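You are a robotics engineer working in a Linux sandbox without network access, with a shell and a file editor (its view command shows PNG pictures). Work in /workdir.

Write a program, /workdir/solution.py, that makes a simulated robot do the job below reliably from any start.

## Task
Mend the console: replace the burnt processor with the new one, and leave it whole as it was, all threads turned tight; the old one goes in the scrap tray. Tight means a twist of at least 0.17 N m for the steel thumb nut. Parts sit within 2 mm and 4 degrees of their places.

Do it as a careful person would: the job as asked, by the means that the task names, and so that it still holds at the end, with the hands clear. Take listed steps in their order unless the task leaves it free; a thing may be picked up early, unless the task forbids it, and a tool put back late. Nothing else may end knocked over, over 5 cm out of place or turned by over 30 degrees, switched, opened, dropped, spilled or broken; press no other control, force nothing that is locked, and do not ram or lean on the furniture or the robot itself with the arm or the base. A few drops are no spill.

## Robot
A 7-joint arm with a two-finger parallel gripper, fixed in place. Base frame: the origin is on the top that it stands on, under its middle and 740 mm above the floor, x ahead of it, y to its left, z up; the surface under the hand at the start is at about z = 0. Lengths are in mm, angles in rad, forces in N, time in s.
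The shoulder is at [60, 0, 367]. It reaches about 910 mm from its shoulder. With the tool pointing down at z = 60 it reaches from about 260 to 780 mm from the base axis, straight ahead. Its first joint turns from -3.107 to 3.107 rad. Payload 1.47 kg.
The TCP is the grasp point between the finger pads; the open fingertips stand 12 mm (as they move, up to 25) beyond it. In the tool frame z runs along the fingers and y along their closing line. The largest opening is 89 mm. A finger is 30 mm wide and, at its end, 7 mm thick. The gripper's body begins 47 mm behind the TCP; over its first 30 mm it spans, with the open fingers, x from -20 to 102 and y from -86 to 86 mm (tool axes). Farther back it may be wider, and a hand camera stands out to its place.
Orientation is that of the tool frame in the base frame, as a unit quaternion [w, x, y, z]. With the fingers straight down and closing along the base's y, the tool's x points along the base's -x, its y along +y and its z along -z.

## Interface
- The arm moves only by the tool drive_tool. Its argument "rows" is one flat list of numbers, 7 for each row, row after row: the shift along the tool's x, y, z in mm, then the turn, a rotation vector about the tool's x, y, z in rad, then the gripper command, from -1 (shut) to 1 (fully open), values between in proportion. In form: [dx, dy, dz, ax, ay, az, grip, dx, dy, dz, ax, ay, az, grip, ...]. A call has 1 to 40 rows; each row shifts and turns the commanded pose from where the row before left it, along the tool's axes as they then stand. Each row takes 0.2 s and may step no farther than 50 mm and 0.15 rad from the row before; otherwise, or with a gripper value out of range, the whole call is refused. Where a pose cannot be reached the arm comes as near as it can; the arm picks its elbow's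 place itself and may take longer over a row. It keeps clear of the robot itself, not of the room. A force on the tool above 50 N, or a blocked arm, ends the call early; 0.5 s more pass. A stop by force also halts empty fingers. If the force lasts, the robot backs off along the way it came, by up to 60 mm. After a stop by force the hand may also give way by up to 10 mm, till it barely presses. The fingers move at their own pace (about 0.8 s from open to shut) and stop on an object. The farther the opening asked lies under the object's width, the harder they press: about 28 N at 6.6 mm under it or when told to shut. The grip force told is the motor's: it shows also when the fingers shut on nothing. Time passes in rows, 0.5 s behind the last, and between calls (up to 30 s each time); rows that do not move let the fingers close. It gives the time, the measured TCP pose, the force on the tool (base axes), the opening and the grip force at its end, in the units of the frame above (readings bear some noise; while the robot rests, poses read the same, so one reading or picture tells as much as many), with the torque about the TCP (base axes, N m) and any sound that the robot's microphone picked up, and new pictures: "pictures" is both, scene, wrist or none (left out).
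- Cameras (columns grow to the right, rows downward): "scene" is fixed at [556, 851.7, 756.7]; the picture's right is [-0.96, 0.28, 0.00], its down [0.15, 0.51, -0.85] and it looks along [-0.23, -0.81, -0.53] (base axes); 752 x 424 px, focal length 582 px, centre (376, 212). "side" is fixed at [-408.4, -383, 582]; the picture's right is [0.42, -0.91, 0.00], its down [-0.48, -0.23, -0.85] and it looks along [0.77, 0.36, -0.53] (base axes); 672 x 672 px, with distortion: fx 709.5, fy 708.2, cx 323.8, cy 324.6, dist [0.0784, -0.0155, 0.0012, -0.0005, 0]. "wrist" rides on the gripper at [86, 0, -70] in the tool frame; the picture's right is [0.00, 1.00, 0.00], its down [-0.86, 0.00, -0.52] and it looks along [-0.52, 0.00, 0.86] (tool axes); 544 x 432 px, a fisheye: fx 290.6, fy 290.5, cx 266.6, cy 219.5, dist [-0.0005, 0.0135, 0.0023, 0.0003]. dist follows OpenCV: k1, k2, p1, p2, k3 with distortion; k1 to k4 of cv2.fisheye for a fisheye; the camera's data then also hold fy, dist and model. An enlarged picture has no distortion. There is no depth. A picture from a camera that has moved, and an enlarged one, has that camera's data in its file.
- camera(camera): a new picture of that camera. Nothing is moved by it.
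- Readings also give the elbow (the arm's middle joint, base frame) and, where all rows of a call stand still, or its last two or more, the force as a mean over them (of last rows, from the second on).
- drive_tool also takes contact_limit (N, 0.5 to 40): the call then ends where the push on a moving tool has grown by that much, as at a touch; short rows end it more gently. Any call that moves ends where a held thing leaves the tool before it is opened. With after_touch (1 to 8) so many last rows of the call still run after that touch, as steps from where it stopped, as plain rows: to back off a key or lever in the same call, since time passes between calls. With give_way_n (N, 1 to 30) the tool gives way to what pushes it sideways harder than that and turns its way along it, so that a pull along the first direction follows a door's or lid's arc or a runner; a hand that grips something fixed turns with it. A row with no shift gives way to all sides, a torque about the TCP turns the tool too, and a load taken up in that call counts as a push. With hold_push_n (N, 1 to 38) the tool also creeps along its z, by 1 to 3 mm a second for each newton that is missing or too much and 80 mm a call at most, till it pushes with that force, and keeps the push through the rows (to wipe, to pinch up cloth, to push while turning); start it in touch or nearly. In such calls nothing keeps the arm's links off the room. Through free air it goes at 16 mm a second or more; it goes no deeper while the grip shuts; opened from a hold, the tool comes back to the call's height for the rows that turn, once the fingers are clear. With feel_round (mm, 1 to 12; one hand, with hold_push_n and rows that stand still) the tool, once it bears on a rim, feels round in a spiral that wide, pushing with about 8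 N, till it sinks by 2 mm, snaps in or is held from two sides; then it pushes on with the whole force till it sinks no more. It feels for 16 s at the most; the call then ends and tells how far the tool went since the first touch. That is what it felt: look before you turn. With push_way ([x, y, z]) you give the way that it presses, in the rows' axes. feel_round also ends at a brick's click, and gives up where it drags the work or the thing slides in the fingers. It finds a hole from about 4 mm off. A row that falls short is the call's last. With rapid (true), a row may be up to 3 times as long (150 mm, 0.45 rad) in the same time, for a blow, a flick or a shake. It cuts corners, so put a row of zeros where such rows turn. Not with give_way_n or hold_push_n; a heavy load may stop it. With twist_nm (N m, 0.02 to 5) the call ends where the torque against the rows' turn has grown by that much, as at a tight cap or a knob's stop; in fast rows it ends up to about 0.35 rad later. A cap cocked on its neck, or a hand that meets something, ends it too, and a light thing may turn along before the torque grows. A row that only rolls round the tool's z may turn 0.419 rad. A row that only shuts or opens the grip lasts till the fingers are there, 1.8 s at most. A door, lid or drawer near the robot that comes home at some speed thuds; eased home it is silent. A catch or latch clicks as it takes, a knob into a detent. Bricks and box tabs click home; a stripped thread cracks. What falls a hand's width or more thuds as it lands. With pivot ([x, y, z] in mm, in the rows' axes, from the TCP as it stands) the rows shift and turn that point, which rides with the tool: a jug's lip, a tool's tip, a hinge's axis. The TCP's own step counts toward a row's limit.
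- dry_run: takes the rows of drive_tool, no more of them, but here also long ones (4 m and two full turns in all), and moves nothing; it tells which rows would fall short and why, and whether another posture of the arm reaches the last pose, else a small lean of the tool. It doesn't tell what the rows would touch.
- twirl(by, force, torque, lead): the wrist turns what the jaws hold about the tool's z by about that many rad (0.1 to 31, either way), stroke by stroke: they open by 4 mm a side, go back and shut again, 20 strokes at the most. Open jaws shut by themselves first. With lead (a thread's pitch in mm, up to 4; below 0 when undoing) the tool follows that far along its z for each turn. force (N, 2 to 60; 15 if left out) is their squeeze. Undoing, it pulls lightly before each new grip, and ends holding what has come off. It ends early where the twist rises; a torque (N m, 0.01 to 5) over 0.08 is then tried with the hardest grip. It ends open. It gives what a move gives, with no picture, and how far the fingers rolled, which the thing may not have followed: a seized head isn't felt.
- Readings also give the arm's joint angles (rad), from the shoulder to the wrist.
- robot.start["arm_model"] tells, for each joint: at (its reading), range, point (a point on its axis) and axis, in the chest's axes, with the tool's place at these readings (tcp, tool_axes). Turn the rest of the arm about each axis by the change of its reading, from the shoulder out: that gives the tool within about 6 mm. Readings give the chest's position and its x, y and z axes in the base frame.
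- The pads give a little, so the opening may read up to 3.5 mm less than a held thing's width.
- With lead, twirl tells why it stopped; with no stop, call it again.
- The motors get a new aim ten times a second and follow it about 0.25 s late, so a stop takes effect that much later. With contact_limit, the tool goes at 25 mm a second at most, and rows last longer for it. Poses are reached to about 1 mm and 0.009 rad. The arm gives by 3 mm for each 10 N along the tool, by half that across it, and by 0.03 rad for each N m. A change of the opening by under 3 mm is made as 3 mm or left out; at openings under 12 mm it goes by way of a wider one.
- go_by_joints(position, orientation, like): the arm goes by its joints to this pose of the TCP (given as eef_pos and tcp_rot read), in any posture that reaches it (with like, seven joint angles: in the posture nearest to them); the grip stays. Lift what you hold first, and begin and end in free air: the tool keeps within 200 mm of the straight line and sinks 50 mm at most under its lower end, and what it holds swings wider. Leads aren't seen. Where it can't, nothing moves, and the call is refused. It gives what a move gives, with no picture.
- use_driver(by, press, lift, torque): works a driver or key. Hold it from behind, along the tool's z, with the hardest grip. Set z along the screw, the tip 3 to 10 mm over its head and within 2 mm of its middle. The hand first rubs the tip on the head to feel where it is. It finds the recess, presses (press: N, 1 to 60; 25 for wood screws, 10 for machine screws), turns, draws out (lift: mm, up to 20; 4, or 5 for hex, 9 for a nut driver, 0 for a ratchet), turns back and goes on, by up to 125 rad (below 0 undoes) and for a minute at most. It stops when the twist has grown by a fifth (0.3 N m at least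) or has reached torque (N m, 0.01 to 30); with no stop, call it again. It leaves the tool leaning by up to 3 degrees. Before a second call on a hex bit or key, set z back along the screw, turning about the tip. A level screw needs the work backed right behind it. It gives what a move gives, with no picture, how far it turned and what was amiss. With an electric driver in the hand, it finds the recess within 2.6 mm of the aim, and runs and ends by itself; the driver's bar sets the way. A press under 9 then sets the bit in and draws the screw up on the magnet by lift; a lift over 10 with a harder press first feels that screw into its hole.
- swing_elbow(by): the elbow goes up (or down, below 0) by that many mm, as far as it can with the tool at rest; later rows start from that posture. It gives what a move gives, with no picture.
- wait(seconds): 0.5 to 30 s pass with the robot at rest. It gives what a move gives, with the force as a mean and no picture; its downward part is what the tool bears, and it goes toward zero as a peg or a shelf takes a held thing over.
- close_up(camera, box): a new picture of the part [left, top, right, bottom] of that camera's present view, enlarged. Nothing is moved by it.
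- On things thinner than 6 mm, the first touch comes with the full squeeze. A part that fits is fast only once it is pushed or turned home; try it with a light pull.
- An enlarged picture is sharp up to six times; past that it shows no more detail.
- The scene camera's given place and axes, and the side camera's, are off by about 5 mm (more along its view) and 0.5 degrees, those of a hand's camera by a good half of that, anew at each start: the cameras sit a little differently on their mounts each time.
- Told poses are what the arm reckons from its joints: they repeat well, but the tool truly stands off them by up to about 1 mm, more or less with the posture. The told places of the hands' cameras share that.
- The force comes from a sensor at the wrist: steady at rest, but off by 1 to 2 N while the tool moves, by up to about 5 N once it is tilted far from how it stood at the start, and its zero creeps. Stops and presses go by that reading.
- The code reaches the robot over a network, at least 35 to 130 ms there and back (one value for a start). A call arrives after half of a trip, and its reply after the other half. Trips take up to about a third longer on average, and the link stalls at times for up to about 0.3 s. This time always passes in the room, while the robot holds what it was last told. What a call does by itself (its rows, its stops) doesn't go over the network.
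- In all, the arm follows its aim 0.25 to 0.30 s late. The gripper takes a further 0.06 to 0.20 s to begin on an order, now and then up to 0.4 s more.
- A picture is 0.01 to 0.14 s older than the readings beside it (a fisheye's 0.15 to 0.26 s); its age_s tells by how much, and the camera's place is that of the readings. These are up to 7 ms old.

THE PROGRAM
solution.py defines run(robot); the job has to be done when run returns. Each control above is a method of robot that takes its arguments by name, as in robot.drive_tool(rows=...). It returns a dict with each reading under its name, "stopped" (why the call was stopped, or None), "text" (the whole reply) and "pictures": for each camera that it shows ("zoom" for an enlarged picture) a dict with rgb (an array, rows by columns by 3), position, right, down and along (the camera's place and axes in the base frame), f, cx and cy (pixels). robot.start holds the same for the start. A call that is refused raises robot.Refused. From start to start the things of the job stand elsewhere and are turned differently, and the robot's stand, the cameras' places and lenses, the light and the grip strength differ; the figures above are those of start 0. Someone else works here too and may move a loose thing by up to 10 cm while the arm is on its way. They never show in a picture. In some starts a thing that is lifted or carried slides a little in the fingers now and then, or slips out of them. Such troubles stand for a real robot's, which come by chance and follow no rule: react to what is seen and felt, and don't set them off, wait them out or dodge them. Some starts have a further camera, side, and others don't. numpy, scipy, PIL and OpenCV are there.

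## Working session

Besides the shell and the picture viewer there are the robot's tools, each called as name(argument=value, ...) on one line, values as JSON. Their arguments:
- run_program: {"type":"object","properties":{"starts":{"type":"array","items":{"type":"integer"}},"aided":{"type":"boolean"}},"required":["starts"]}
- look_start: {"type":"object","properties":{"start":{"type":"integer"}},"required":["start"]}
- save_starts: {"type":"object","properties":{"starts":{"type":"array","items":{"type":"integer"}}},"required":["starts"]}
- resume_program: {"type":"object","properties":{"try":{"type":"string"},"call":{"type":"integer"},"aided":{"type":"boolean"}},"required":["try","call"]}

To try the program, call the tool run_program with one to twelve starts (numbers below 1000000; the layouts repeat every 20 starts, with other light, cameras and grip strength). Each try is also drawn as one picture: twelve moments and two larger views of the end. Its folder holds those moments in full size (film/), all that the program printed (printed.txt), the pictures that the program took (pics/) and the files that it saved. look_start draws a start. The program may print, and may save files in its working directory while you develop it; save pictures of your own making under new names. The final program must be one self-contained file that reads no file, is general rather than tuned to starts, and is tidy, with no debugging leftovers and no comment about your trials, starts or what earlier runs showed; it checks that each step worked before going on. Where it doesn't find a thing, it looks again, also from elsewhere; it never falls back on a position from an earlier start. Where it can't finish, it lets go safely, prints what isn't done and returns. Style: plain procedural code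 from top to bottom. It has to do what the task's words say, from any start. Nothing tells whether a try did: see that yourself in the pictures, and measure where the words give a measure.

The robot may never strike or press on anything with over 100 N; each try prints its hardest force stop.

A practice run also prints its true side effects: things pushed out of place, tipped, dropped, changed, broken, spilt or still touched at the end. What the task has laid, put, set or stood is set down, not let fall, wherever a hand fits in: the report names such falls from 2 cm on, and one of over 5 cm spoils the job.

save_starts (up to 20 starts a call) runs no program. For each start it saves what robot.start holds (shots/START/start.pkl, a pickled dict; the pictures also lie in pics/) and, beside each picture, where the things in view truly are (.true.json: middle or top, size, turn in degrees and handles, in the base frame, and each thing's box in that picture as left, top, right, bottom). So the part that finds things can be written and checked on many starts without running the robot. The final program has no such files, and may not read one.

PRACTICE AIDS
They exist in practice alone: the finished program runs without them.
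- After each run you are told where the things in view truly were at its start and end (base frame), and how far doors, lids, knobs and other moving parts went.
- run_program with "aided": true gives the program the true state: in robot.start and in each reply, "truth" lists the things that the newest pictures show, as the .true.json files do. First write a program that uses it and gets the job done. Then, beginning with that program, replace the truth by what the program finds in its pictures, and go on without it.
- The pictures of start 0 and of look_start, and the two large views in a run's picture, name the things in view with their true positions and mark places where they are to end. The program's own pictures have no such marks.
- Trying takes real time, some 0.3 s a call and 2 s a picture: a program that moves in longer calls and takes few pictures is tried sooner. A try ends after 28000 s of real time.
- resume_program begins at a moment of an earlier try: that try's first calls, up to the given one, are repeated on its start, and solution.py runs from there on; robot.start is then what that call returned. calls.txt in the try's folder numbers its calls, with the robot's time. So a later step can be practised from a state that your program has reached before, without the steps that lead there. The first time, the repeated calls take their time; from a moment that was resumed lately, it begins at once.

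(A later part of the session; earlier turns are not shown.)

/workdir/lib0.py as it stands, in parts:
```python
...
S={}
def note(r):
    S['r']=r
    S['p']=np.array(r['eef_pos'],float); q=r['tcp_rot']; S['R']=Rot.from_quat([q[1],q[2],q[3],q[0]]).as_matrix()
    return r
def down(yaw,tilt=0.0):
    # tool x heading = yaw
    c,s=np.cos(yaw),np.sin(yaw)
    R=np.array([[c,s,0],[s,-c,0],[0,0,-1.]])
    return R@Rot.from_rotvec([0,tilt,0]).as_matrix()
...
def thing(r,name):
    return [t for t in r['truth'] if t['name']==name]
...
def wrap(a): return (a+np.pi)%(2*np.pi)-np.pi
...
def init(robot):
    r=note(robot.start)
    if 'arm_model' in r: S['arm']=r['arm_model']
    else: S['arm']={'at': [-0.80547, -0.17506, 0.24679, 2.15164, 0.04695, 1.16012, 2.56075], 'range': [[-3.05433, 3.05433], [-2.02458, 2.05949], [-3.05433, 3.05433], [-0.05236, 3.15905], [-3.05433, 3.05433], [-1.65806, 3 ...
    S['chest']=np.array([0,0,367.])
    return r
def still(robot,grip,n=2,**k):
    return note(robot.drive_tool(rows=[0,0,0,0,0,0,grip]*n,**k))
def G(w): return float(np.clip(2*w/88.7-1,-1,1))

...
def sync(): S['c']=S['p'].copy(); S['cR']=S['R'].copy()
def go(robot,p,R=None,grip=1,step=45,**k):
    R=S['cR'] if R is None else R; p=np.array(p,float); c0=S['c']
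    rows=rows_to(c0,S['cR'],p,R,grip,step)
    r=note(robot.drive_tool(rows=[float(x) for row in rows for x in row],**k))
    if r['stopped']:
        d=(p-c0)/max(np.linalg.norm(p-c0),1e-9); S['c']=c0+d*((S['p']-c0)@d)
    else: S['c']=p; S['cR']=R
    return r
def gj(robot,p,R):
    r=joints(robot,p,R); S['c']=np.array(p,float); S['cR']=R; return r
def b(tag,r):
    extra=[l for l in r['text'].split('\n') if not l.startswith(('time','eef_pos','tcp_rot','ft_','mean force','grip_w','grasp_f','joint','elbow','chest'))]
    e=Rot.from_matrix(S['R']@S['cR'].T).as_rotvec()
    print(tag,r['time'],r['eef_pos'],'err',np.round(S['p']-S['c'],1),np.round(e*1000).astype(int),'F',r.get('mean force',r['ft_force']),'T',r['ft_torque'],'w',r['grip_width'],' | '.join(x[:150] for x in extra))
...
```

View /tmp/m.png

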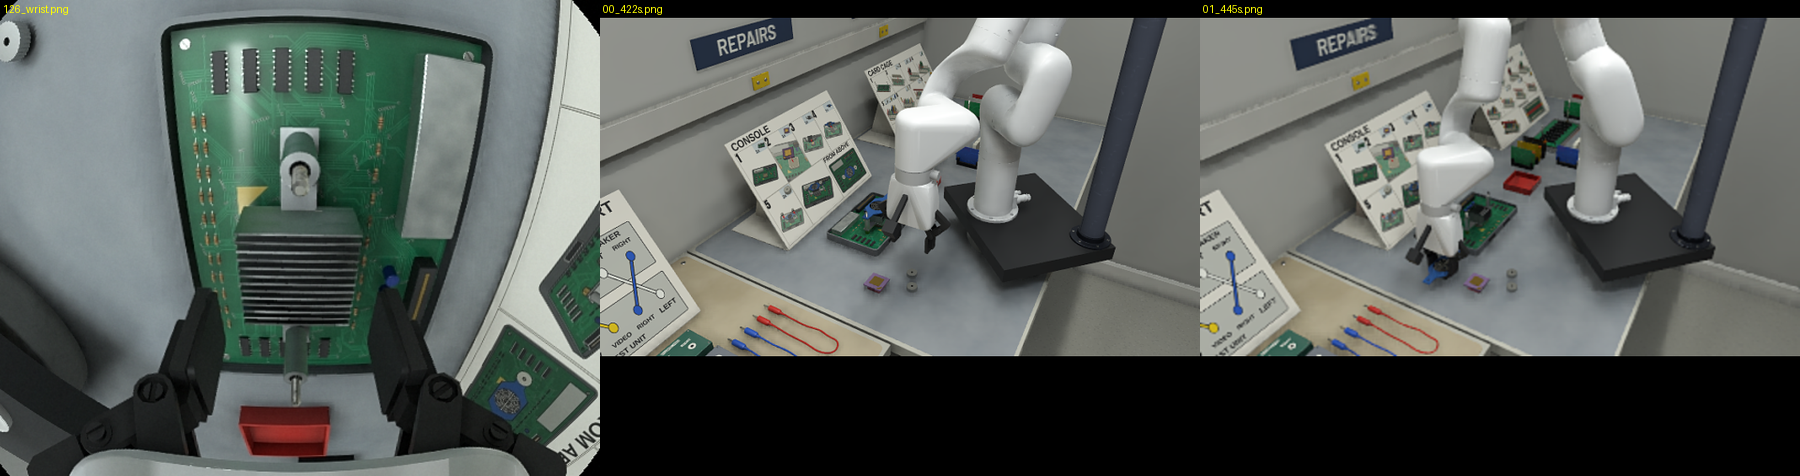

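```bash
cd /workdir
cat > vis0.py <<'E'
import json,glob,cv2,numpy as np
def load(path):
    p=json.load(open(path[:-4]+'.json'))
    for k in('position','right','down','along'): p[k]=np.array(p[k],float)
    p['rgb']=cv2.imread(path)[:,:,::-1].copy()
    return p
def ray(p,u,v):
    K=np.array([[p['f'],0,p['cx']],[0,p.get('fy',p['f']),p['cy']],[0,0,1]]); x=np.array([[[u,v]]],float)
    if p.get('model')=='fisheye': n=cv2.fisheye.undistortPoints(x,K,np.array(p['dist']))[0,0]
    else: n=cv2.undistortPoints(x,K,np.array(p.get('dist',[0,0,0,0,0.])))[0,0]
    return p['right']*n[0]+p['down']*n[1]+p['along']
def hit(p,u,v,z):
    d=ray(p,u,v); return p['position']+d*(z-p['position'][2])/d[2]
E
python3 - <<'E'
from vis0 import *
p=load('shots/0/pics/000_side.png')
for uv in [(72,328),(324,400),(174,600),(180,425)]: print(hit(p,*uv,100).round())
print(hit(p,324,428,70).round(),hit(p,174,628,70).round())
p=load('shots/0/pics/000_scene.png')
for uv in [(432,212),(539,195),(645,287),(507,309),(615,277)]: print(hit(p,*uv,100).round())
E
cat >> lib0.py <<'E'
def j7_of(p,R): return wrap(np.arctan2(p[1],p[0]-60)-np.arctan2(R[1,0],R[0,0]))
def sweep(robot,p,heading,grip):
    p=np.array(p,float); c=S['c']; R=S['cR']
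    a0,a1=np.arctan2(c[1],c[0]-60),np.arctan2(p[1],p[0]-60); r0,r1=np.hypot(c[0]-60,c[1]),np.hypot(p[0]-60,p[1])
    k0,k1=j7_of(c,R),wrap(a1-heading)
    n=int(np.ceil(max(np.hypot(r1-r0,max(r0,r1)*(a1-a0))/44+abs(p[2]-c[2])/44,abs((a1-k1)-(a0-k0))/0.13,1)))
    rows=[]
    for i in range(1,n+1):
        t=i/n; a=a0+t*(a1-a0); r=r0+t*(r1-r0); q=np.array([60+r*np.cos(a),r*np.sin(a),c[2]+0]); q[2]=S['c'][2]+t*(p[2]-S['c'][2]); Q=down(a-(k0+t*(k1-k0)))
        rows+=list(R.T@(q-c))+list(Rot.from_matrix(R.T@Q).as_rotvec())+[grip]; c,R=q,Q
    for i in range(0,len(rows),280): r=note(robot.drive_tool(rows=[float(x) for x in rows[i:i+280]]))
    S['c'],S['cR']=c,R
    return r
E
cat lib0.py > solution.py; cat >> solution.py <<'E'
def run(robot):
    r=init(robot); sync()
    W=lambda b=[122,60,422,360]: robot.close_up(camera='wrist',box=b)
    fan=thing(r,'cooling fan')[0]; c=np.array(fan['centre'][:2]); h=np.radians(fan['yaw']+180)
    u=np.array([np.cos(h),np.sin(h)]); v=np.array([-u[1],u[0]])
    go(robot,[*S['c'][:2],max(330,S['c'][2])],None,1)
    b('sweep',sweep(robot,[*c,320],h,1)); print(S['r']['joint angles'])
    robot.camera(camera='wrist')
    go(robot,[*c,230]); b('gj',gj(robot,[*c,230],down(h))); W([90,10,450,300])
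    for dh in (-1.4,1.4,0):
        sweep(robot,[*c,160],h+dh,1); b('view',still(robot,1,1)); W([100,20,440,330])
    N=c+200*u+116*v
    if np.hypot(N[0]-60,N[1])>710: return
    R=down(h)
    go(robot,[*N,120],R,G(58))
    for i in range(3):
        r=robot.camera(camera='wrist'); t=thing(r,'new processor')
        if not t or t[0]['tilt']>5: print('gone',t); return
        t=t[0]; N=np.array(t['centre'][:2]); z=t['centre'][2]+19.5; R=down(h+wrap(4*(np.radians(t['yaw'])-h))/4); print('pick',t['centre'],t['yaw'])
        go(robot,[*N,z+40],R,G(58)); 
        r=robot.camera(camera='wrist'); t2=thing(r,'new processor')[0]
        if np.linalg.norm(np.array(t2['centre'])-t['centre'])>3: print('MOVED',t2); continue
        go(robot,[*N,z],R,G(58),step=20); still(robot,-1,1)
        M=N-u*120+v*30
        ok=True
        for P in ([*N,125],[*M,125],[*N,125],[*N,z+8]):
            r=go(robot,P,R,-1,step=20,pictures='wrist'); t=thing(r,'new processor')
            print('  ',r['time'],r['grip_width'],r['stopped'],r['eef_pos'],[(np.round(R.T@(np.array(x['centre'])-S['p']),1),x['yaw'],x['tilt']) for x in t])
            if r['stopped'] or r['grip_width']<30: ok=False; print(r['text']); break
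        if ok: go(robot,[*N,z-8],R,-1,step=3,contact_limit=3)
        still(robot,G(58),1); go(robot,[*S['c'][:2],120],R,G(58))
E
```

```text
[143. 222. 100.]
[ 144. -125.  100.]
[-131. -124.  100.]
[ 43.  -7. 100.]
[ 134. -130.   70.] [-135. -123.   70.]
[ 150. -125.  100.]
[-104. -126.  100.]
[-122.  213.  100.]
[139. 198. 100.]
[-88. 174. 100.]
```

run_program(starts=[0,1,2,3,4,5,6,7,8,13,16,18], aided=true)

```text
start 0: the program ran to its end; ended at 73 s after 52 calls; force stops 0; side effects: none; picture: runs/007_start0/film.png
truly, at the start (base frame, mm): new processor middle [380.0, 86.0, 15.0], turned -135.0 degrees; heat sink middle [321.0, -137.0, 47.0], turned -135.0 degrees; cooling fan middle [321.0, -137.0, 62.0], turned -135.0 degrees; steel thumb nut middle [361.0, -98.0, 76.0], turned -135.0 degrees; steel thumb nut middle [281.0, -177.0, 76.0], turned -135.0 degrees; scrap tray top [137.0, -309.0, 4.0], turned 47.0 degrees; leaflet middle [489.0, -317.0, 133.0], turned -133.0 degrees; open console middle [331.0, -147.0, 42.0], turned -135.0 degrees
truly, at the end (base frame, mm): new processor middle [381.0, 86.0, 15.0], turned -135.0 degrees; heat sink middle [321.0, -137.0, 47.0], turned -135.0 degrees; cooling fan middle [321.0, -137.0, 62.0], turned -135.0 degrees; steel thumb nut middle [361.0, -98.0, 76.0], turned -135.0 degrees; steel thumb nut middle [281.0, -177.0, 76.0], turned -135.0 degrees; scrap tray top [137.0, -309.0, 4.0], turned 47.0 degrees; red patch lead middle [549.0, 183.0, 3.0]; red plug middle [614.0, 94.0, 6.0], turned 45.0 degrees; open console middle [331.0, -147.0, 42.0], turned -135.0 degrees; red plug middle [639.0, 118.0, 6.0], turned 45.0 degrees; blue patch lead middle [598.0, 233.0,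 3.0]; blue plug middle [664.0, 143.0, 6.0], turned 45.0 degrees; blue plug middle [688.0, 167.0, 6.0], turned 45.0 degrees; leaflet middle [489.0, -317.0, 133.0], turned -133.0 degrees
sweep 7.7 [320.6, -136.6, 320.4] err [-0.4  0.4  0.4] [ 1 -2  5] F [0.0, -0.3, 0.4] T [0.04, 0.0, 0.0] w 88.7 
[-0.175, -0.641, -0.269, 2.606, -0.173, 1.162, -1.114]
gj 10.1 [320.7, -136.6, 229.8] err [-0.3  0.4 -0.2] [-1 -3  0] F [-0.1, 0.1, -0.1] T [-0.01, -0.03, 0.0] w 88.7 
view 13.8 [321.1, -136.9, 159.6] err [ 0.1  0.1 -0.4] [0 0 1] F [0.05, -0.06, 0.12] T [0.0, 0.05, 0.0] w 88.7 
view 19.8 [321.2, -137.0, 159.5] err [ 0.2  0.  -0.5] [ 2 -1  0] F [0.09, -0.01, 0.02] T [0.01, 0.05, 0.0] w 88.7 
view 23.6 [321.4, -137.1, 159.5] err [ 0.4 -0.1 -0.5] [-2 -1  0] F [0.09, -0.01, -0.02] T [-0.01, 0.03, 0.0] w 88.7 
pick [380.0, 86.0, 15.0] -135.0
   32.7 44.0 None [379.2, 85.1, 124.6] [(array([ 0.5, -0.8, 19.6]), -135.0, 0)]
   34.7 44.0 None [273.8, 22.2, 123.7] [(array([ 0.7, -0.4, 18.7]), -135.0, 0)]
   36.8 44.0 None [379.9, 85.8, 124.3] [(array([ 0.2, -0.1, 19.3]), -135.0, 0)]
   38.4 44.0 None [380.5, 85.4, 41.9] [(array([ 0.8, -0.1, 18.9]), -135.0, 0)]
pick [381.0, 86.0, 15.0] -135.0
   48.0 44.0 None [380.5, 85.6, 124.6] [(array([-0.1, -0.6, 19.6]), -135.0, 0)]
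   50.0 44.0 None [275.5, 22.8, 124.8] [(array([-0.2, -0.5, 19.8]), -135.0, 0)]
   52.0 44.0 None [381.2, 85.9, 125.2] [(array([-0.1, -0.2, 19.2]), -135.0, 0)]
   53.7 44.0 None [381.4, 86.0, 42.1] [(array([-0.3, -0.3, 20.1]), -135.0, 0)]
pick [381.0, 86.0, 15.0] -135.0
   63.3 44.0 None [381.2, 85.5, 124.8] [(array([ 0.2, -0.5, 19.8]), -135.0, 0)]
   65.7 44.0 None [274.8, 22.1, 124.7] [(array([ 0.1,  0.2, 22.7]), -135.0, 0)]
   67.7 44.0 None [382.0, 85.3, 124.9] [(array([-0.2,  0.2, 22.9]), -135.0, 0)]
   69.5 44.0 None [381.1, 85.8, 42.0] [(array([ 0.1, -0.2, 23. ]), -135.0, 0)]

start 1: the program ran to its end; ended at 73 s after 52 calls; force stops 0; side effects: none; picture: runs/007_start1/film.png
truly, at the start (base frame, mm): new processor middle [730.0, -208.0, 15.0], turned -180.0 degrees; heat sink middle [530.0, -324.0, 47.0], turned 180.0 degrees; cooling fan middle [530.0, -324.0, 62.0], turned -180.0 degrees; steel thumb nut middle [586.0, -324.0, 76.0], turned -180.0 degrees; steel thumb nut middle [474.0, -324.0, 76.0], turned -180.0 degrees; scrap tray top [315.0, -254.0, 4.0], turned 32.0 degrees; scrap tray middle [315.0, -254.0, 11.0], turned -148.0 degrees; open console middle [530.0, -338.0, 42.0], turned -180.0 degrees
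truly, at the end (base frame, mm): new processor middle [731.0, -211.0, 15.0], turned 180.0 degrees; heat sink middle [530.0, -324.0, 47.0], turned 180.0 degrees; cooling fan middle [530.0, -324.0, 62.0], turned -180.0 degrees; steel thumb nut middle [586.0, -324.0, 76.0], turned -180.0 degrees; steel thumb nut middle [474.0, -324.0, 76.0], turned -180.0 degrees; scrap tray top [315.0, -254.0, 4.0], turned 32.0 degrees; red patch lead middle [918.0, -259.0, 3.0]; red plug middle [901.0, -368.0, 6.0], turned 0.0 degrees; open console middle [530.0, -338.0, 42.0], turned -180.0 degrees; red plug middle [935.0, -368.0, 6.0], turned 0.0 degrees; blue plug middle [971.0, -368.0, 6.0], turned 0.0 degrees; leaflet middle [599.0, -573.0, 133.0], turned -180.0 degrees; yellow plug middle [1105.0, -189.0, 6.0], turned -90.0 degrees; yellow plug middle [1105.0, -155.0, 6.0], turned -90.0 degrees; scrap tray middle [315.0, -254.0, 11.0], turned -148.0 degrees
sweep 6.4 [529.6, -324.8, 320.4] err [-0.4 -0.8  0.4] [2 2 2] F [-0.2, 0.0, 0.1] T [0.0, -0.03, 0.0] w 88.7 
[-2.927, -0.585, 2.066, 1.587, 0.529, 1.293, -0.941]
gj 10.9 [530.4, -324.2, 229.6] err [ 0.4 -0.2 -0.4] [ 4 -2 -4] F [-0.1, -0.1, 0.3] T [0.02, -0.02, 0.0] w 88.7 
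view 14.5 [530.1, -323.8, 159.6] err [ 0.1  0.2 -0.4] [0 0 1] F [-0.03, 0.15, 0.19] T [-0.01, 0.0, 0.0] w 88.7 
view 20.3 [530.1, -323.7, 159.6] err [ 0.1  0.3 -0.4] [-3  0 -3] F [-0.17, -0.05, 0.06] T [0.01, -0.03, 0.0] w 88.7 
view 23.9 [530.1, -324.0, 159.5] err [ 0.1  0.  -0.5] [4 0 2] F [-0.11, 0.04, -0.15] T [0.0, -0.03, 0.01] w 88.7 
pick [730.0, -208.0, 15.0] -180.0
   31.4 44.0 None [729.9, -207.7, 124.7] [(array([ 0.1,  0.3, 19.7]), 180.0, 0)]
   33.5 44.0 None [609.1, -177.8, 124.2] [(array([ 0.9,  0.2, 20.2]), 180.0, 0)]
   35.5 44.0 None [729.9, -208.0, 124.5] [(array([ 0.1,  1. , 20.5]), -180.0, 0)]
   37.2 44.0 None [730.1, -208.7, 41.5] [(array([-0.1,  0.3, 19.5]), 180.0, 0)]
pick [731.0, -209.0, 15.0] 180.0
   48.0 44.0 None [730.4, -208.9, 125.2] [(array([-0.4,  0.1, 19.2]), -180.0, 0)]
   50.1 44.0 None [610.5, -179.0, 124.5] [(array([ 0.5,  1. , 19.5]), -180.0, 0)]
   52.1 44.0 None [731.1, -209.5, 124.8] [(array([-0.1,  0.5, 18.8]), -180.0, 0)]
   53.9 44.0 None [731.1, -209.3, 42.6] [(array([-0.1,  0.7, 19.6]), -180.0, 0)]
pick [731.0, -210.0, 15.0] -180.0
   63.5 44.0 None [730.6, -210.1, 124.3] [(array([ 0.4,  0.9, 19.3]), 180.0, 0)]
   65.5 44.0 None [611.2, -179.9, 125.1] [(array([-0.2,  1.1, 20.1]), 180.0, 0)]
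   67.6 44.0 None [731.1, -210.4, 124.5] [(array([-0.1,  0.6, 19.5]), 180.0, 0)]
   69.4 44.0 None [730.6, -210.4, 42.2] [(array([ 0.4,  0.6, 20.2]), 180.0, 0)]

start 2: the program ran to its end; ended at 71 s after 52 calls; force stops 0; side effects: none; picture: runs/007_start2/film.png
truly, at the start (base frame, mm): new processor middle [208.0, 630.0, 15.0], turned -90.0 degrees; heat sink middle [324.0, 430.0, 47.0], turned -90.0 degrees; cooling fan middle [324.0, 430.0, 62.0], turned -90.0 degrees; steel thumb nut middle [324.0, 486.0, 76.0], turned -90.0 degrees; steel thumb nut middle [324.0, 374.0, 76.0], turned -90.0 degrees; scrap tray top [452.0, 194.0, 4.0], turned 92.0 degrees; open console middle [338.0, 430.0, 42.0], turned -90.0 degrees; leaflet middle [553.0, 476.0, 133.0], turned -95.0 degrees
truly, at the end (base frame, mm): new processor middle [210.0, 632.0, 15.0], turned -90.0 degrees; heat sink middle [324.0, 430.0, 47.0], turned -90.0 degrees; cooling fan middle [324.0, 430.0, 62.0], turned -90.0 degrees; steel thumb nut middle [324.0, 486.0, 76.0], turned -90.0 degrees; steel thumb nut middle [324.0, 374.0, 76.0], turned -90.0 degrees; scrap tray top [452.0, 194.0, 4.0], turned 92.0 degrees; red patch lead middle [258.0, 818.0, 3.0]; red plug middle [368.0, 801.0, 6.0], turned 90.0 degrees; open console middle [338.0, 430.0, 42.0], turned -90.0 degrees; red plug middle [368.0, 835.0, 6.0], turned 90.0 degrees; blue patch lead middle [258.0, 888.0, 3.0]; blue plug middle [368.0, 871.0, 6.0], turned 90.0 degrees; blue plug middle [368.0, 905.0, 6.0], turned 90.0 degrees; leaflet middle [553.0, 476.0, 133.0], turned -95.0 degrees; yellow plug middle [189.0, 1005.0, 6.0], turned 0.0 degrees; yellow plug middle [155.0, 1005.0, 6.0],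 turned 0.0 degrees
sweep 4.1 [324.3, 429.4, 319.6] err [ 0.3 -0.6 -0.4] [3 0 0] F [-0.1, -0.2, -0.1] T [0.02, -0.01, 0.0] w 88.9 
[1.028, 0.122, -0.01, 1.918, 0.003, 1.103, -0.555]
gj 6.5 [323.9, 429.5, 229.9] err [-0.1 -0.5 -0.1] [3 0 0] F [-0.3, 0.1, 0.0] T [-0.02, -0.04, 0.0] w 88.9 
view 10.4 [324.5, 429.9, 159.6] err [ 0.5 -0.1 -0.4] [0 4 1] F [0.0, 0.01, 0.08] T [-0.01, 0.0, 0.0] w 88.9 
view 16.4 [323.9, 430.2, 159.5] err [-0.1  0.2 -0.5] [ 0 -2 -1] F [-0.06, 0.15, 0.02] T [-0.05, -0.01, 0.0] w 88.9 
view 20.2 [324.1, 430.4, 159.2] err [ 0.1  0.4 -0.8] [0 3 1] F [0.04, 0.04, 0.03] T [-0.01, 0.0, 0.0] w 88.9 
pick [208.0, 630.0, 15.0] -90.0
   27.9 44.1 None [207.8, 629.5, 123.7] [(array([ 0.5,  0.2, 18.7]), -90.0, 1)]
   30.0 44.1 None [178.4, 509.3, 124.1] [(array([ 0.7,  0.6, 19.1]), -90.0, 1)]
   32.0 44.1 None [207.9, 629.8, 124.1] [(array([ 0.2,  0.1, 19.1]), -90.0, 1)]
   33.7 44.1 None [208.3, 630.6, 42.1] [(array([ 0.4,  0.7, 19.1]), -90.0, 1)]
pick [209.0, 630.0, 15.0] -90.0
   45.0 44.1 None [209.2, 630.1, 125.3] [(array([ 0.9,  0.8, 19.3]), -90.0, 0)]
   47.0 44.1 None [179.0, 510.4, 125.1] [(array([ 0.6, -0. , 19.1]), -90.0, 0)]
   49.1 44.1 None [209.5, 630.0, 125.2] [(array([ 1. ,  0.5, 19.2]), -90.0, 0)]
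   50.7 44.1 None [209.6, 630.2, 42.9] [(array([ 0.8,  0.4, 18.9]), -90.0, 0)]
pick [209.0, 631.0, 15.0] -90.0
   60.6 44.1 None [209.2, 630.1, 124.7] [(array([ 0.9, -0.2, 19.7]), -90.0, 0)]
   62.6 44.1 None [178.6, 510.7, 125.0] [(array([ 0.3,  0.4, 20. ]), -90.0, 0)]
   64.7 44.1 None [209.2, 630.8, 124.7] [(array([ 1.2, -0.2, 19.7]), -90.0, 0)]
   66.5 44.1 None [209.8, 631.0, 42.0] [(array([ 1. ,  0.2, 20. ]), -90.0, 0)]

start 3: the program ran to its end; ended at 66 s after 52 calls; force stops 0; side effects: none; picture: runs/007_start3/film.png
truly, at the start (base frame, mm): new processor middle [416.0, 122.0, 15.0], turned -135.0 degrees; heat sink middle [356.0, -102.0, 47.0], turned -135.0 degrees; cooling fan middle [356.0, -102.0, 62.0], turned -135.0 degrees; steel thumb nut middle [396.0, -62.0, 76.0], turned -135.0 degrees; steel thumb nut middle [317.0, -141.0, 76.0], turned -135.0 degrees; scrap tray top [226.0, -249.0, 4.0], turned 17.0 degrees; red patch lead middle [585.0, 219.0, 3.0]; blue patch lead middle [634.0, 268.0, 3.0]; red plug middle [650.0, 129.0, 6.0], turned 45.0 degrees; red plug middle [674.0, 153.0, 6.0], turned 45.0 degrees; blue plug middle [699.0, 179.0, 6.0], turned 45.0 degrees; yellow plug middle [644.0, 424.0, 6.0], turned -45.0 degrees; yellow plug middle [668.0, 400.0, 6.0], turned -45.0 degrees; blue plug middle [723.0, 203.0, 6.0], turned 45.0 degrees
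truly, at the end (base frame, mm): new processor middle [417.0, 122.0, 15.0], turned -135.0 degrees; heat sink middle [356.0, -102.0, 47.0], turned -135.0 degrees; cooling fan middle [356.0, -102.0, 62.0], turned -135.0 degrees; steel thumb nut middle [396.0, -62.0, 76.0], turned -135.0 degrees; steel thumb nut middle [317.0, -141.0, 76.0], turned -135.0 degrees; scrap tray top [226.0, -249.0, 4.0], turned 17.0 degrees; red patch lead middle [585.0, 219.0, 3.0]; red plug middle [650.0, 129.0, 6.0], turned 45.0 degrees; open console middle [366.0, -112.0, 42.0], turned -135.0 degrees; red plug middle [674.0, 153.0, 6.0], turned 45.0 degrees; blue patch lead middle [634.0, 268.0, 3.0]; blue plug middle [699.0, 179.0, 6.0], turned 45.0 degrees; blue plug middle [723.0, 203.0, 6.0], turned 45.0 degrees; leaflet middle [522.0, -288.0, 133.0], turned -134.0 degrees; scrap tray middle [226.0, -249.0, 11.0], turned -163.0 degrees
sweep 5.2 [355.8, -102.3, 321.3] err [-0.2 -0.3  1.3] [ 2 -4  2] F [0.2, -0.2, 0.2] T [0.02, 0.04, 0.01] w 89.0 
[-0.26, -0.543, -0.065, 2.557, -0.035, 1.124, -1.087]
gj 7.2 [355.6, -102.3, 230.0] err [-0.4 -0.3  0. ] [0 0 5] F [0.0, -0.1, 0.0] T [0.01, 0.01, 0.0] w 89.0 
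view 10.8 [356.1, -102.2, 159.9] err [ 0.1 -0.2 -0.1] [0 0 1] F [-0.07, 0.01, 0.03] T [-0.01, -0.03, 0.0] w 89.0 
view 16.6 [356.3, -102.3, 159.2] err [ 0.3 -0.3 -0.8] [1 2 0] F [-0.08, 0.01, 0.05] T [-0.01, -0.01, 0.01] w 89.0 
view 20.2 [356.0, -102.2, 159.4] err [ 0.  -0.2 -0.6] [0 0 0] F [-0.01, -0.02, 0.14] T [0.0, 0.0, 0.0] w 89.0 
pick [416.0, 122.0, 15.0] -135.0
   27.5 44.2 None [415.4, 121.8, 124.6] [(array([-0.8,  0.3, 18.6]), -135.0, 0)]
   29.5 44.2 None [310.5, 58.6, 124.4] [(array([-0.8,  0.1, 18.4]), -135.0, 0)]
   31.4 44.2 None [415.2, 121.7, 123.9] [(array([-0.6,  0.4, 18.9]), -135.0, 0)]
   33.0 44.2 None [416.1, 121.9, 41.5] [(array([-0.7,  0.6, 18.5]), -135.0, 0)]
pick [416.0, 122.0, 15.0] -135.0
   42.0 44.2 None [415.1, 121.6, 125.1] [(array([ 0.2, -0.4, 19.1]), -135.0, 0)]
   44.0 44.2 None [310.4, 58.7, 125.0] [(array([ 0.6,  0.2, 20. ]), -135.0, 0)]
   46.0 44.2 None [416.4, 121.9, 125.1] [(array([ 0.5,  0.4, 20.1]), -135.0, 0)]
   47.6 44.2 None [415.9, 121.3, 42.1] [(array([-0.1,  0.3, 19.1]), -135.0, 0)]
pick [417.0, 122.0, 15.0] -135.0
   56.8 44.2 None [416.4, 121.7, 125.2] [(array([-0.1,  0.9, 19.2]), -135.0, 0)]
   58.7 44.2 None [311.3, 58.6, 125.0] [(array([-0.6,  0.2, 20. ]), -135.0, 0)]
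   60.7 44.2 None [417.5, 122.2, 125.3] [(array([-0.5, -0.2, 19.3]), -135.0, 0)]
   62.3 44.2 None [417.4, 121.5, 42.2] [(array([ 0.1,  0.8, 20.2]), -135.0, 0)]

start 4: the program ran to its end; ended at 78 s after 52 calls; force stops 0; side effects: none; picture: runs/007_start4/film.png
truly, at the start (base frame, mm): new processor middle [663.0, 369.0, 15.0], turned -135.0 degrees; heat sink middle [604.0, 146.0, 47.0], turned -135.0 degrees; cooling fan middle [604.0, 146.0, 62.0], turned -135.0 degrees; steel thumb nut middle [644.0, 185.0, 76.0], turned -135.0 degrees; steel thumb nut middle [564.0, 106.0, 76.0], turned -135.0 degrees; scrap tray top [460.0, 38.0, 4.0], turned 42.0 degrees; memory card middle [380.0, -141.0, 37.0], turned -135.0 degrees; sound card middle [348.0, -173.0, 37.0], turned -135.0 degrees; processor card middle [316.0, -205.0, 37.0], turned -135.0 degrees; leaflet middle [704.0, -106.0, 133.0], turned -134.0 degrees; video card middle [231.0, -106.0, 37.0], turned -135.0 degrees; scrap tray middle [460.0, 38.0, 11.0], turned -138.0 degrees; leaflet middle [330.0, -486.0, 133.0], turned -135.0 degrees; open console middle [614.0, 136.0, 42.0], turned -135.0 degrees
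truly, at the end (base frame, mm): new processor middle [665.0, 369.0, 15.0], turned -135.0 degrees; heat sink middle [604.0, 146.0, 47.0], turned -135.0 degrees; cooling fan middle [604.0, 146.0, 62.0], turned -135.0 degrees; steel thumb nut middle [644.0, 185.0, 76.0], turned -135.0 degrees; steel thumb nut middle [564.0, 106.0, 76.0], turned -135.0 degrees; scrap tray top [460.0, 38.0, 4.0], turned 42.0 degrees; red patch lead middle [832.0, 466.0, 3.0]; red plug middle [897.0, 377.0, 6.0], turned 45.0 degrees; open console middle [614.0, 136.0, 42.0], turned -135.0 degrees; red plug middle [921.0, 401.0, 6.0], turned 45.0 degrees; blue patch lead middle [881.0, 515.0, 3.0]; blue plug middle [947.0, 426.0, 6.0], turned 45.0 degrees; blue plug middle [971.0, 450.0, 6.0], turned 45.0 degrees; scrap tray middle [460.0, 38.0, 11.0], turned -138.0 degrees
sweep 7.6 [603.9, 146.0, 320.5] err [-0.1  0.   0.5] [-2  4 -1] F [0.1, -0.3, 0.2] T [0.05, 0.01, 0.0] w 88.8 
[-2.126, -0.478, 2.208, 1.634, 0.4, 1.237, -0.782]
gj 12.4 [603.8, 146.1, 230.0] err [-0.2  0.1  0. ] [ 0  4 -1] F [-0.1, 0.1, -0.1] T [-0.02, 0.0, 0.0] w 88.8 
view 16.1 [604.2, 146.0, 159.4] err [ 0.2 -0.  -0.6] [-4  1  1] F [-0.01, -0.44, -0.09] T [0.04, -0.02, 0.01] w 88.8 
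view 22.0 [604.1, 146.1, 159.8] err [ 0.1  0.1 -0.2] [-4 -3  0] F [-0.01, -0.38, 0.32] T [0.04, -0.02, 0.0] w 88.8 
view 25.7 [604.4, 146.3, 159.6] err [ 0.4  0.3 -0.4] [4 2 0] F [0.1, -0.57, 0.21] T [0.09, 0.01, 0.01] w 88.8 
pick [663.0, 369.0, 15.0] -135.0
   34.8 43.9 None [662.4, 367.8, 122.4] [(array([-0.1, -0.4, 19.4]), -135.0, 0)]
   36.9 43.9 None [556.9, 305.2, 125.3] [(array([ 0.6, -0.5, 19.3]), -135.0, 0)]
   38.9 43.9 None [663.0, 369.3, 123.5] [(array([-0.2,  0.2, 19.5]), -135.0, 0)]
   41.3 43.9 None [663.0, 368.7, 41.7] [(array([ 0.2, -0.2, 19.7]), -135.0, 0)]
pick [663.0, 369.0, 15.0] -135.0
   51.9 43.9 None [663.0, 368.8, 125.9] [(array([ 0.1, -0.1, 20.9]), -135.0, 0)]
   53.9 43.9 None [556.5, 305.3, 126.1] [(array([ 0.8, -0.1, 23.1]), -135.0, 1)]
   55.9 43.9 None [662.9, 368.9, 125.4] [(array([ 0.1, -0. , 23.4]), -135.0, 1)]
   57.7 43.9 None [662.7, 368.6, 42.9] [(array([ 0.5, -0.1, 22.9]), -135.0, 1)]
pick [664.0, 369.0, 15.0] -135.0
   67.8 43.9 None [663.9, 368.8, 123.6] [(array([ 0.2, -0.1, 18.6]), -135.0, 0)]
   69.9 43.9 None [558.1, 305.1, 124.2] [(array([ 0.6, -0.7, 19.2]), -135.0, 0)]
   71.9 43.9 None [663.8, 369.0, 124.0] [(array([ 0.8, -0.6, 19. ]), -135.0, 0)]
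   74.3 43.9 None [664.1, 369.0, 42.3] [(array([-0.1, -0.1, 19.3]), -135.0, 0)]

start 5: the program ran to its end; ended at 73 s after 52 calls; force stops 0; side effects: none; picture: runs/007_start5/film.png
truly, at the start (base frame, mm): new processor middle [380.0, 86.0, 15.0], turned -135.0 degrees; heat sink middle [321.0, -137.0, 47.0], turned -135.0 degrees; cooling fan middle [321.0, -137.0, 62.0], turned -135.0 degrees; steel thumb nut middle [361.0, -98.0, 76.0], turned -135.0 degrees; steel thumb nut middle [281.0, -177.0, 76.0], turned -135.0 degrees; scrap tray top [137.0, -253.0, 4.0], turned 41.0 degrees; open console middle [331.0, -147.0, 42.0], turned -135.0 degrees; leaflet middle [508.0, -277.0, 133.0], turned -129.0 degrees; red plug middle [614.0, 94.0, 6.0], turned 45.0 degrees; red patch lead middle [549.0, 183.0, 3.0]; red plug middle [639.0, 118.0, 6.0], turned 45.0 degrees; blue plug middle [664.0, 143.0, 6.0], turned 45.0 degrees; blue patch lead middle [598.0, 233.0, 3.0]
truly, at the end (base frame, mm): new processor middle [380.0, 87.0, 15.0], turned -135.0 degrees; heat sink middle [321.0, -137.0, 47.0], turned -135.0 degrees; cooling fan middle [321.0, -137.0, 62.0], turned -135.0 degrees; steel thumb nut middle [361.0, -98.0, 76.0], turned -135.0 degrees; steel thumb nut middle [281.0, -177.0, 76.0], turned -135.0 degrees; scrap tray top [137.0, -253.0, 4.0], turned 41.0 degrees; red patch lead middle [549.0, 183.0, 3.0]; red plug middle [614.0, 94.0, 6.0], turned 45.0 degrees; open console middle [331.0, -147.0, 42.0], turned -135.0 degrees; red plug middle [639.0, 118.0, 6.0], turned 45.0 degrees; blue patch lead middle [598.0, 233.0, 3.0]; blue plug middle [664.0, 143.0, 6.0], turned 45.0 degrees; blue plug middle [688.0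, 167.0, 6.0], turned 45.0 degrees; leaflet middle [508.0, -277.0, 133.0], turned -129.0 degrees; scrap tray middle [137.0, -253.0, 11.0], turned -139.0 degrees
sweep 3.4 [405.2, -58.3, 328.6] err [84.2 78.7  8.6] [    0     0 -2946] F [0.0, -0.2, 0.3] T [0.03, -0.01, 0.0] w 88.9 out of reach, approached as far as the arm can: row 9 (row 9: joint 2, 7 at its end (1 is at the shoulder); short by 5.0 mm and 0.122 rad)
[2.054, -2.021, -0.625, 2.251, -1.342, 2.571, -3.065]
gj 8.1 [320.3, -137.4, 229.4] err [-0.7 -0.4 -0.6] [-1  2  0] F [-0.3, -0.1, 0.1] T [0.01, -0.05, 0.0] w 88.9 
view 12.0 [321.1, -136.6, 159.6] err [ 0.1  0.4 -0.4] [1 4 3] F [-0.13, 0.46, -0.03] T [-0.08, -0.04, 0.01] w 88.9 
view 18.0 [321.2, -136.7, 159.5] err [ 0.2  0.3 -0.5] [-4  0  0] F [0.19, 0.22, -0.01] T [-0.08, 0.03, 0.0] w 88.9 
view 21.9 [321.3, -136.8, 159.3] err [ 0.3  0.2 -0.7] [-3  3  0] F [0.08, -0.15, -0.13] T [0.05, 0.01, 0.0] w 88.9 
pick [380.0, 86.0, 15.0] -135.0
   31.4 43.9 None [379.0, 85.7, 124.6] [(array([ 0.9,  0.5, 19.6]), -135.0, 0)]
   33.4 43.9 None [274.1, 22.8, 124.2] [(array([ 1.5, -0.2, 19.2]), -135.0, 0)]
   35.5 43.9 None [379.6, 85.7, 124.6] [(array([ 0.5,  0.1, 19.6]), -135.0, 0)]
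   37.2 43.9 None [379.9, 85.0, 42.0] [(array([ 1.5,  0.1, 19. ]), -135.0, 0)]
pick [380.0, 87.0, 15.0] -135.0
   47.2 43.9 None [379.7, 86.6, 124.4] [(array([ 0.5, -0.1, 19.4]), -135.0, 0)]
   49.3 43.9 None [274.0, 23.5, 125.1] [(array([ 1.1,  0.4, 20.1]), -135.0, 0)]
   51.4 43.9 None [379.8, 87.1, 125.0] [(array([ 0.1,  0.2, 20. ]), -135.0, 0)]
   53.0 43.9 None [379.5, 87.2, 41.8] [(array([ 0.2,  0.5, 19.8]), -135.0, 0)]
pick [380.0, 87.0, 15.0] -135.0
   63.2 43.9 None [379.6, 86.7, 125.0] [(array([ 0.5,  0.1, 20. ]), -135.0, 0)]
   65.7 43.9 None [273.7, 23.6, 124.6] [(array([ 0.5, -0.1, 19.6]), -135.0, 0)]
   67.8 43.9 None [380.0, 87.2, 125.2] [(array([ 0.6, -0.6, 20.2]), -135.0, 0)]
   69.5 43.9 None [379.5, 87.3, 42.4] [(array([ 0.1,  0.6, 20.4]), -135.0, 0)]

start 6: the program ran to its end; ended at 25 s after 15 calls; force stops 0; side effects: none; picture: runs/007_start6/film.png
truly, at the start (base frame, mm): new processor middle [734.0, 440.0, 15.0], turned -135.0 degrees; heat sink middle [675.0, 216.0, 47.0], turned -135.0 degrees; cooling fan middle [675.0, 216.0, 62.0], turned -135.0 degrees; steel thumb nut middle [714.0, 256.0, 76.0], turned -135.0 degrees; steel thumb nut middle [635.0, 177.0, 76.0], turned -135.0 degrees; scrap tray top [453.0, 108.0, 4.0], turned 49.0 degrees; sound card middle [418.0, -102.0, 37.0], turned -135.0 degrees; memory card middle [450.0, -70.0, 37.0], turned -135.0 degrees; processor card middle [387.0, -134.0, 37.0], turned -135.0 degrees; leaflet middle [401.0, -415.0, 133.0], turned -135.0 degrees; video card middle [302.0, -35.0, 37.0], turned -135.0 degrees; leaflet middle [773.0, 9.0, 133.0], turned -133.0 degrees; scrap tray middle [453.0, 108.0, 11.0], turned -131.0 degrees; guide comb middle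 [179.0, -179.0, 18.0], turned -135.0 degrees; guide comb middle [147.0, -147.0, 18.0], turned -135.0 degrees
truly, at the end (base frame, mm): new processor middle [734.0, 440.0, 15.0], turned -135.0 degrees; heat sink middle [675.0, 216.0, 47.0], turned -135.0 degrees; cooling fan middle [675.0, 216.0, 62.0], turned -135.0 degrees; steel thumb nut middle [714.0, 256.0, 76.0], turned -135.0 degrees; steel thumb nut middle [635.0, 177.0, 76.0], turned -135.0 degrees; scrap tray top [453.0, 108.0, 4.0], turned 49.0 degrees; open console middle [685.0, 206.0, 42.0], turned -135.0 degrees; leaflet middle [773.0, 9.0, 133.0], turned -133.0 degrees; scrap tray middle [453.0, 108.0, 11.0], turned -131.0 degrees; memory card middle [450.0, -70.0, 37.0], turned -135.0 degrees; red plug middle [968.0, 447.0, 6.0], turned 45.0 degrees; red patch lead middle [903.0, 537.0, 3.0]; sound card middle [418.0, -102.0, 37.0], turned -135.0 degrees; red plug middle [992.0, 471.0, 6.0], turned 45.0 degrees
sweep 8.0 [675.0, 216.5, 321.4] err [0.  0.5 1.4] [-2  4  7] F [-0.1, 0.3, 0.2] T [-0.04, -0.01, -0.01] w 88.8 
[0.148, 0.705, 0.325, 1.084, -0.211, 1.388, -0.353]
gj 10.5 [675.1, 216.0, 229.6] err [ 0.1  0.  -0.4] [0 4 3] F [-0.2, -0.2, -0.4] T [0.02, -0.03, 0.0] w 88.8 
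view 14.6 [675.0, 216.3, 159.8] err [ 0.   0.3 -0.2] [ 1  2 -1] F [-0.14, -0.05, 0.06] T [0.05, -0.03, 0.0] w 88.8 
view 20.7 [674.6, 216.2, 159.8] err [-0.4  0.2 -0.2] [0 0 2] F [-0.11, -0.1, -0.03] T [0.01, -0.04, 0.0] w 88.8 
view 24.5 [675.3, 216.3, 159.7] err [ 0.3  0.3 -0.3] [ 0  4 -1] F [-0.1, -0.2, 0.15] T [0.04, 0.0, 0.0] w 88.8

start 7: the program ran to its end; ended at 73 s after 52 calls; force stops 0; side effects: none; picture: runs/007_start7/film.png
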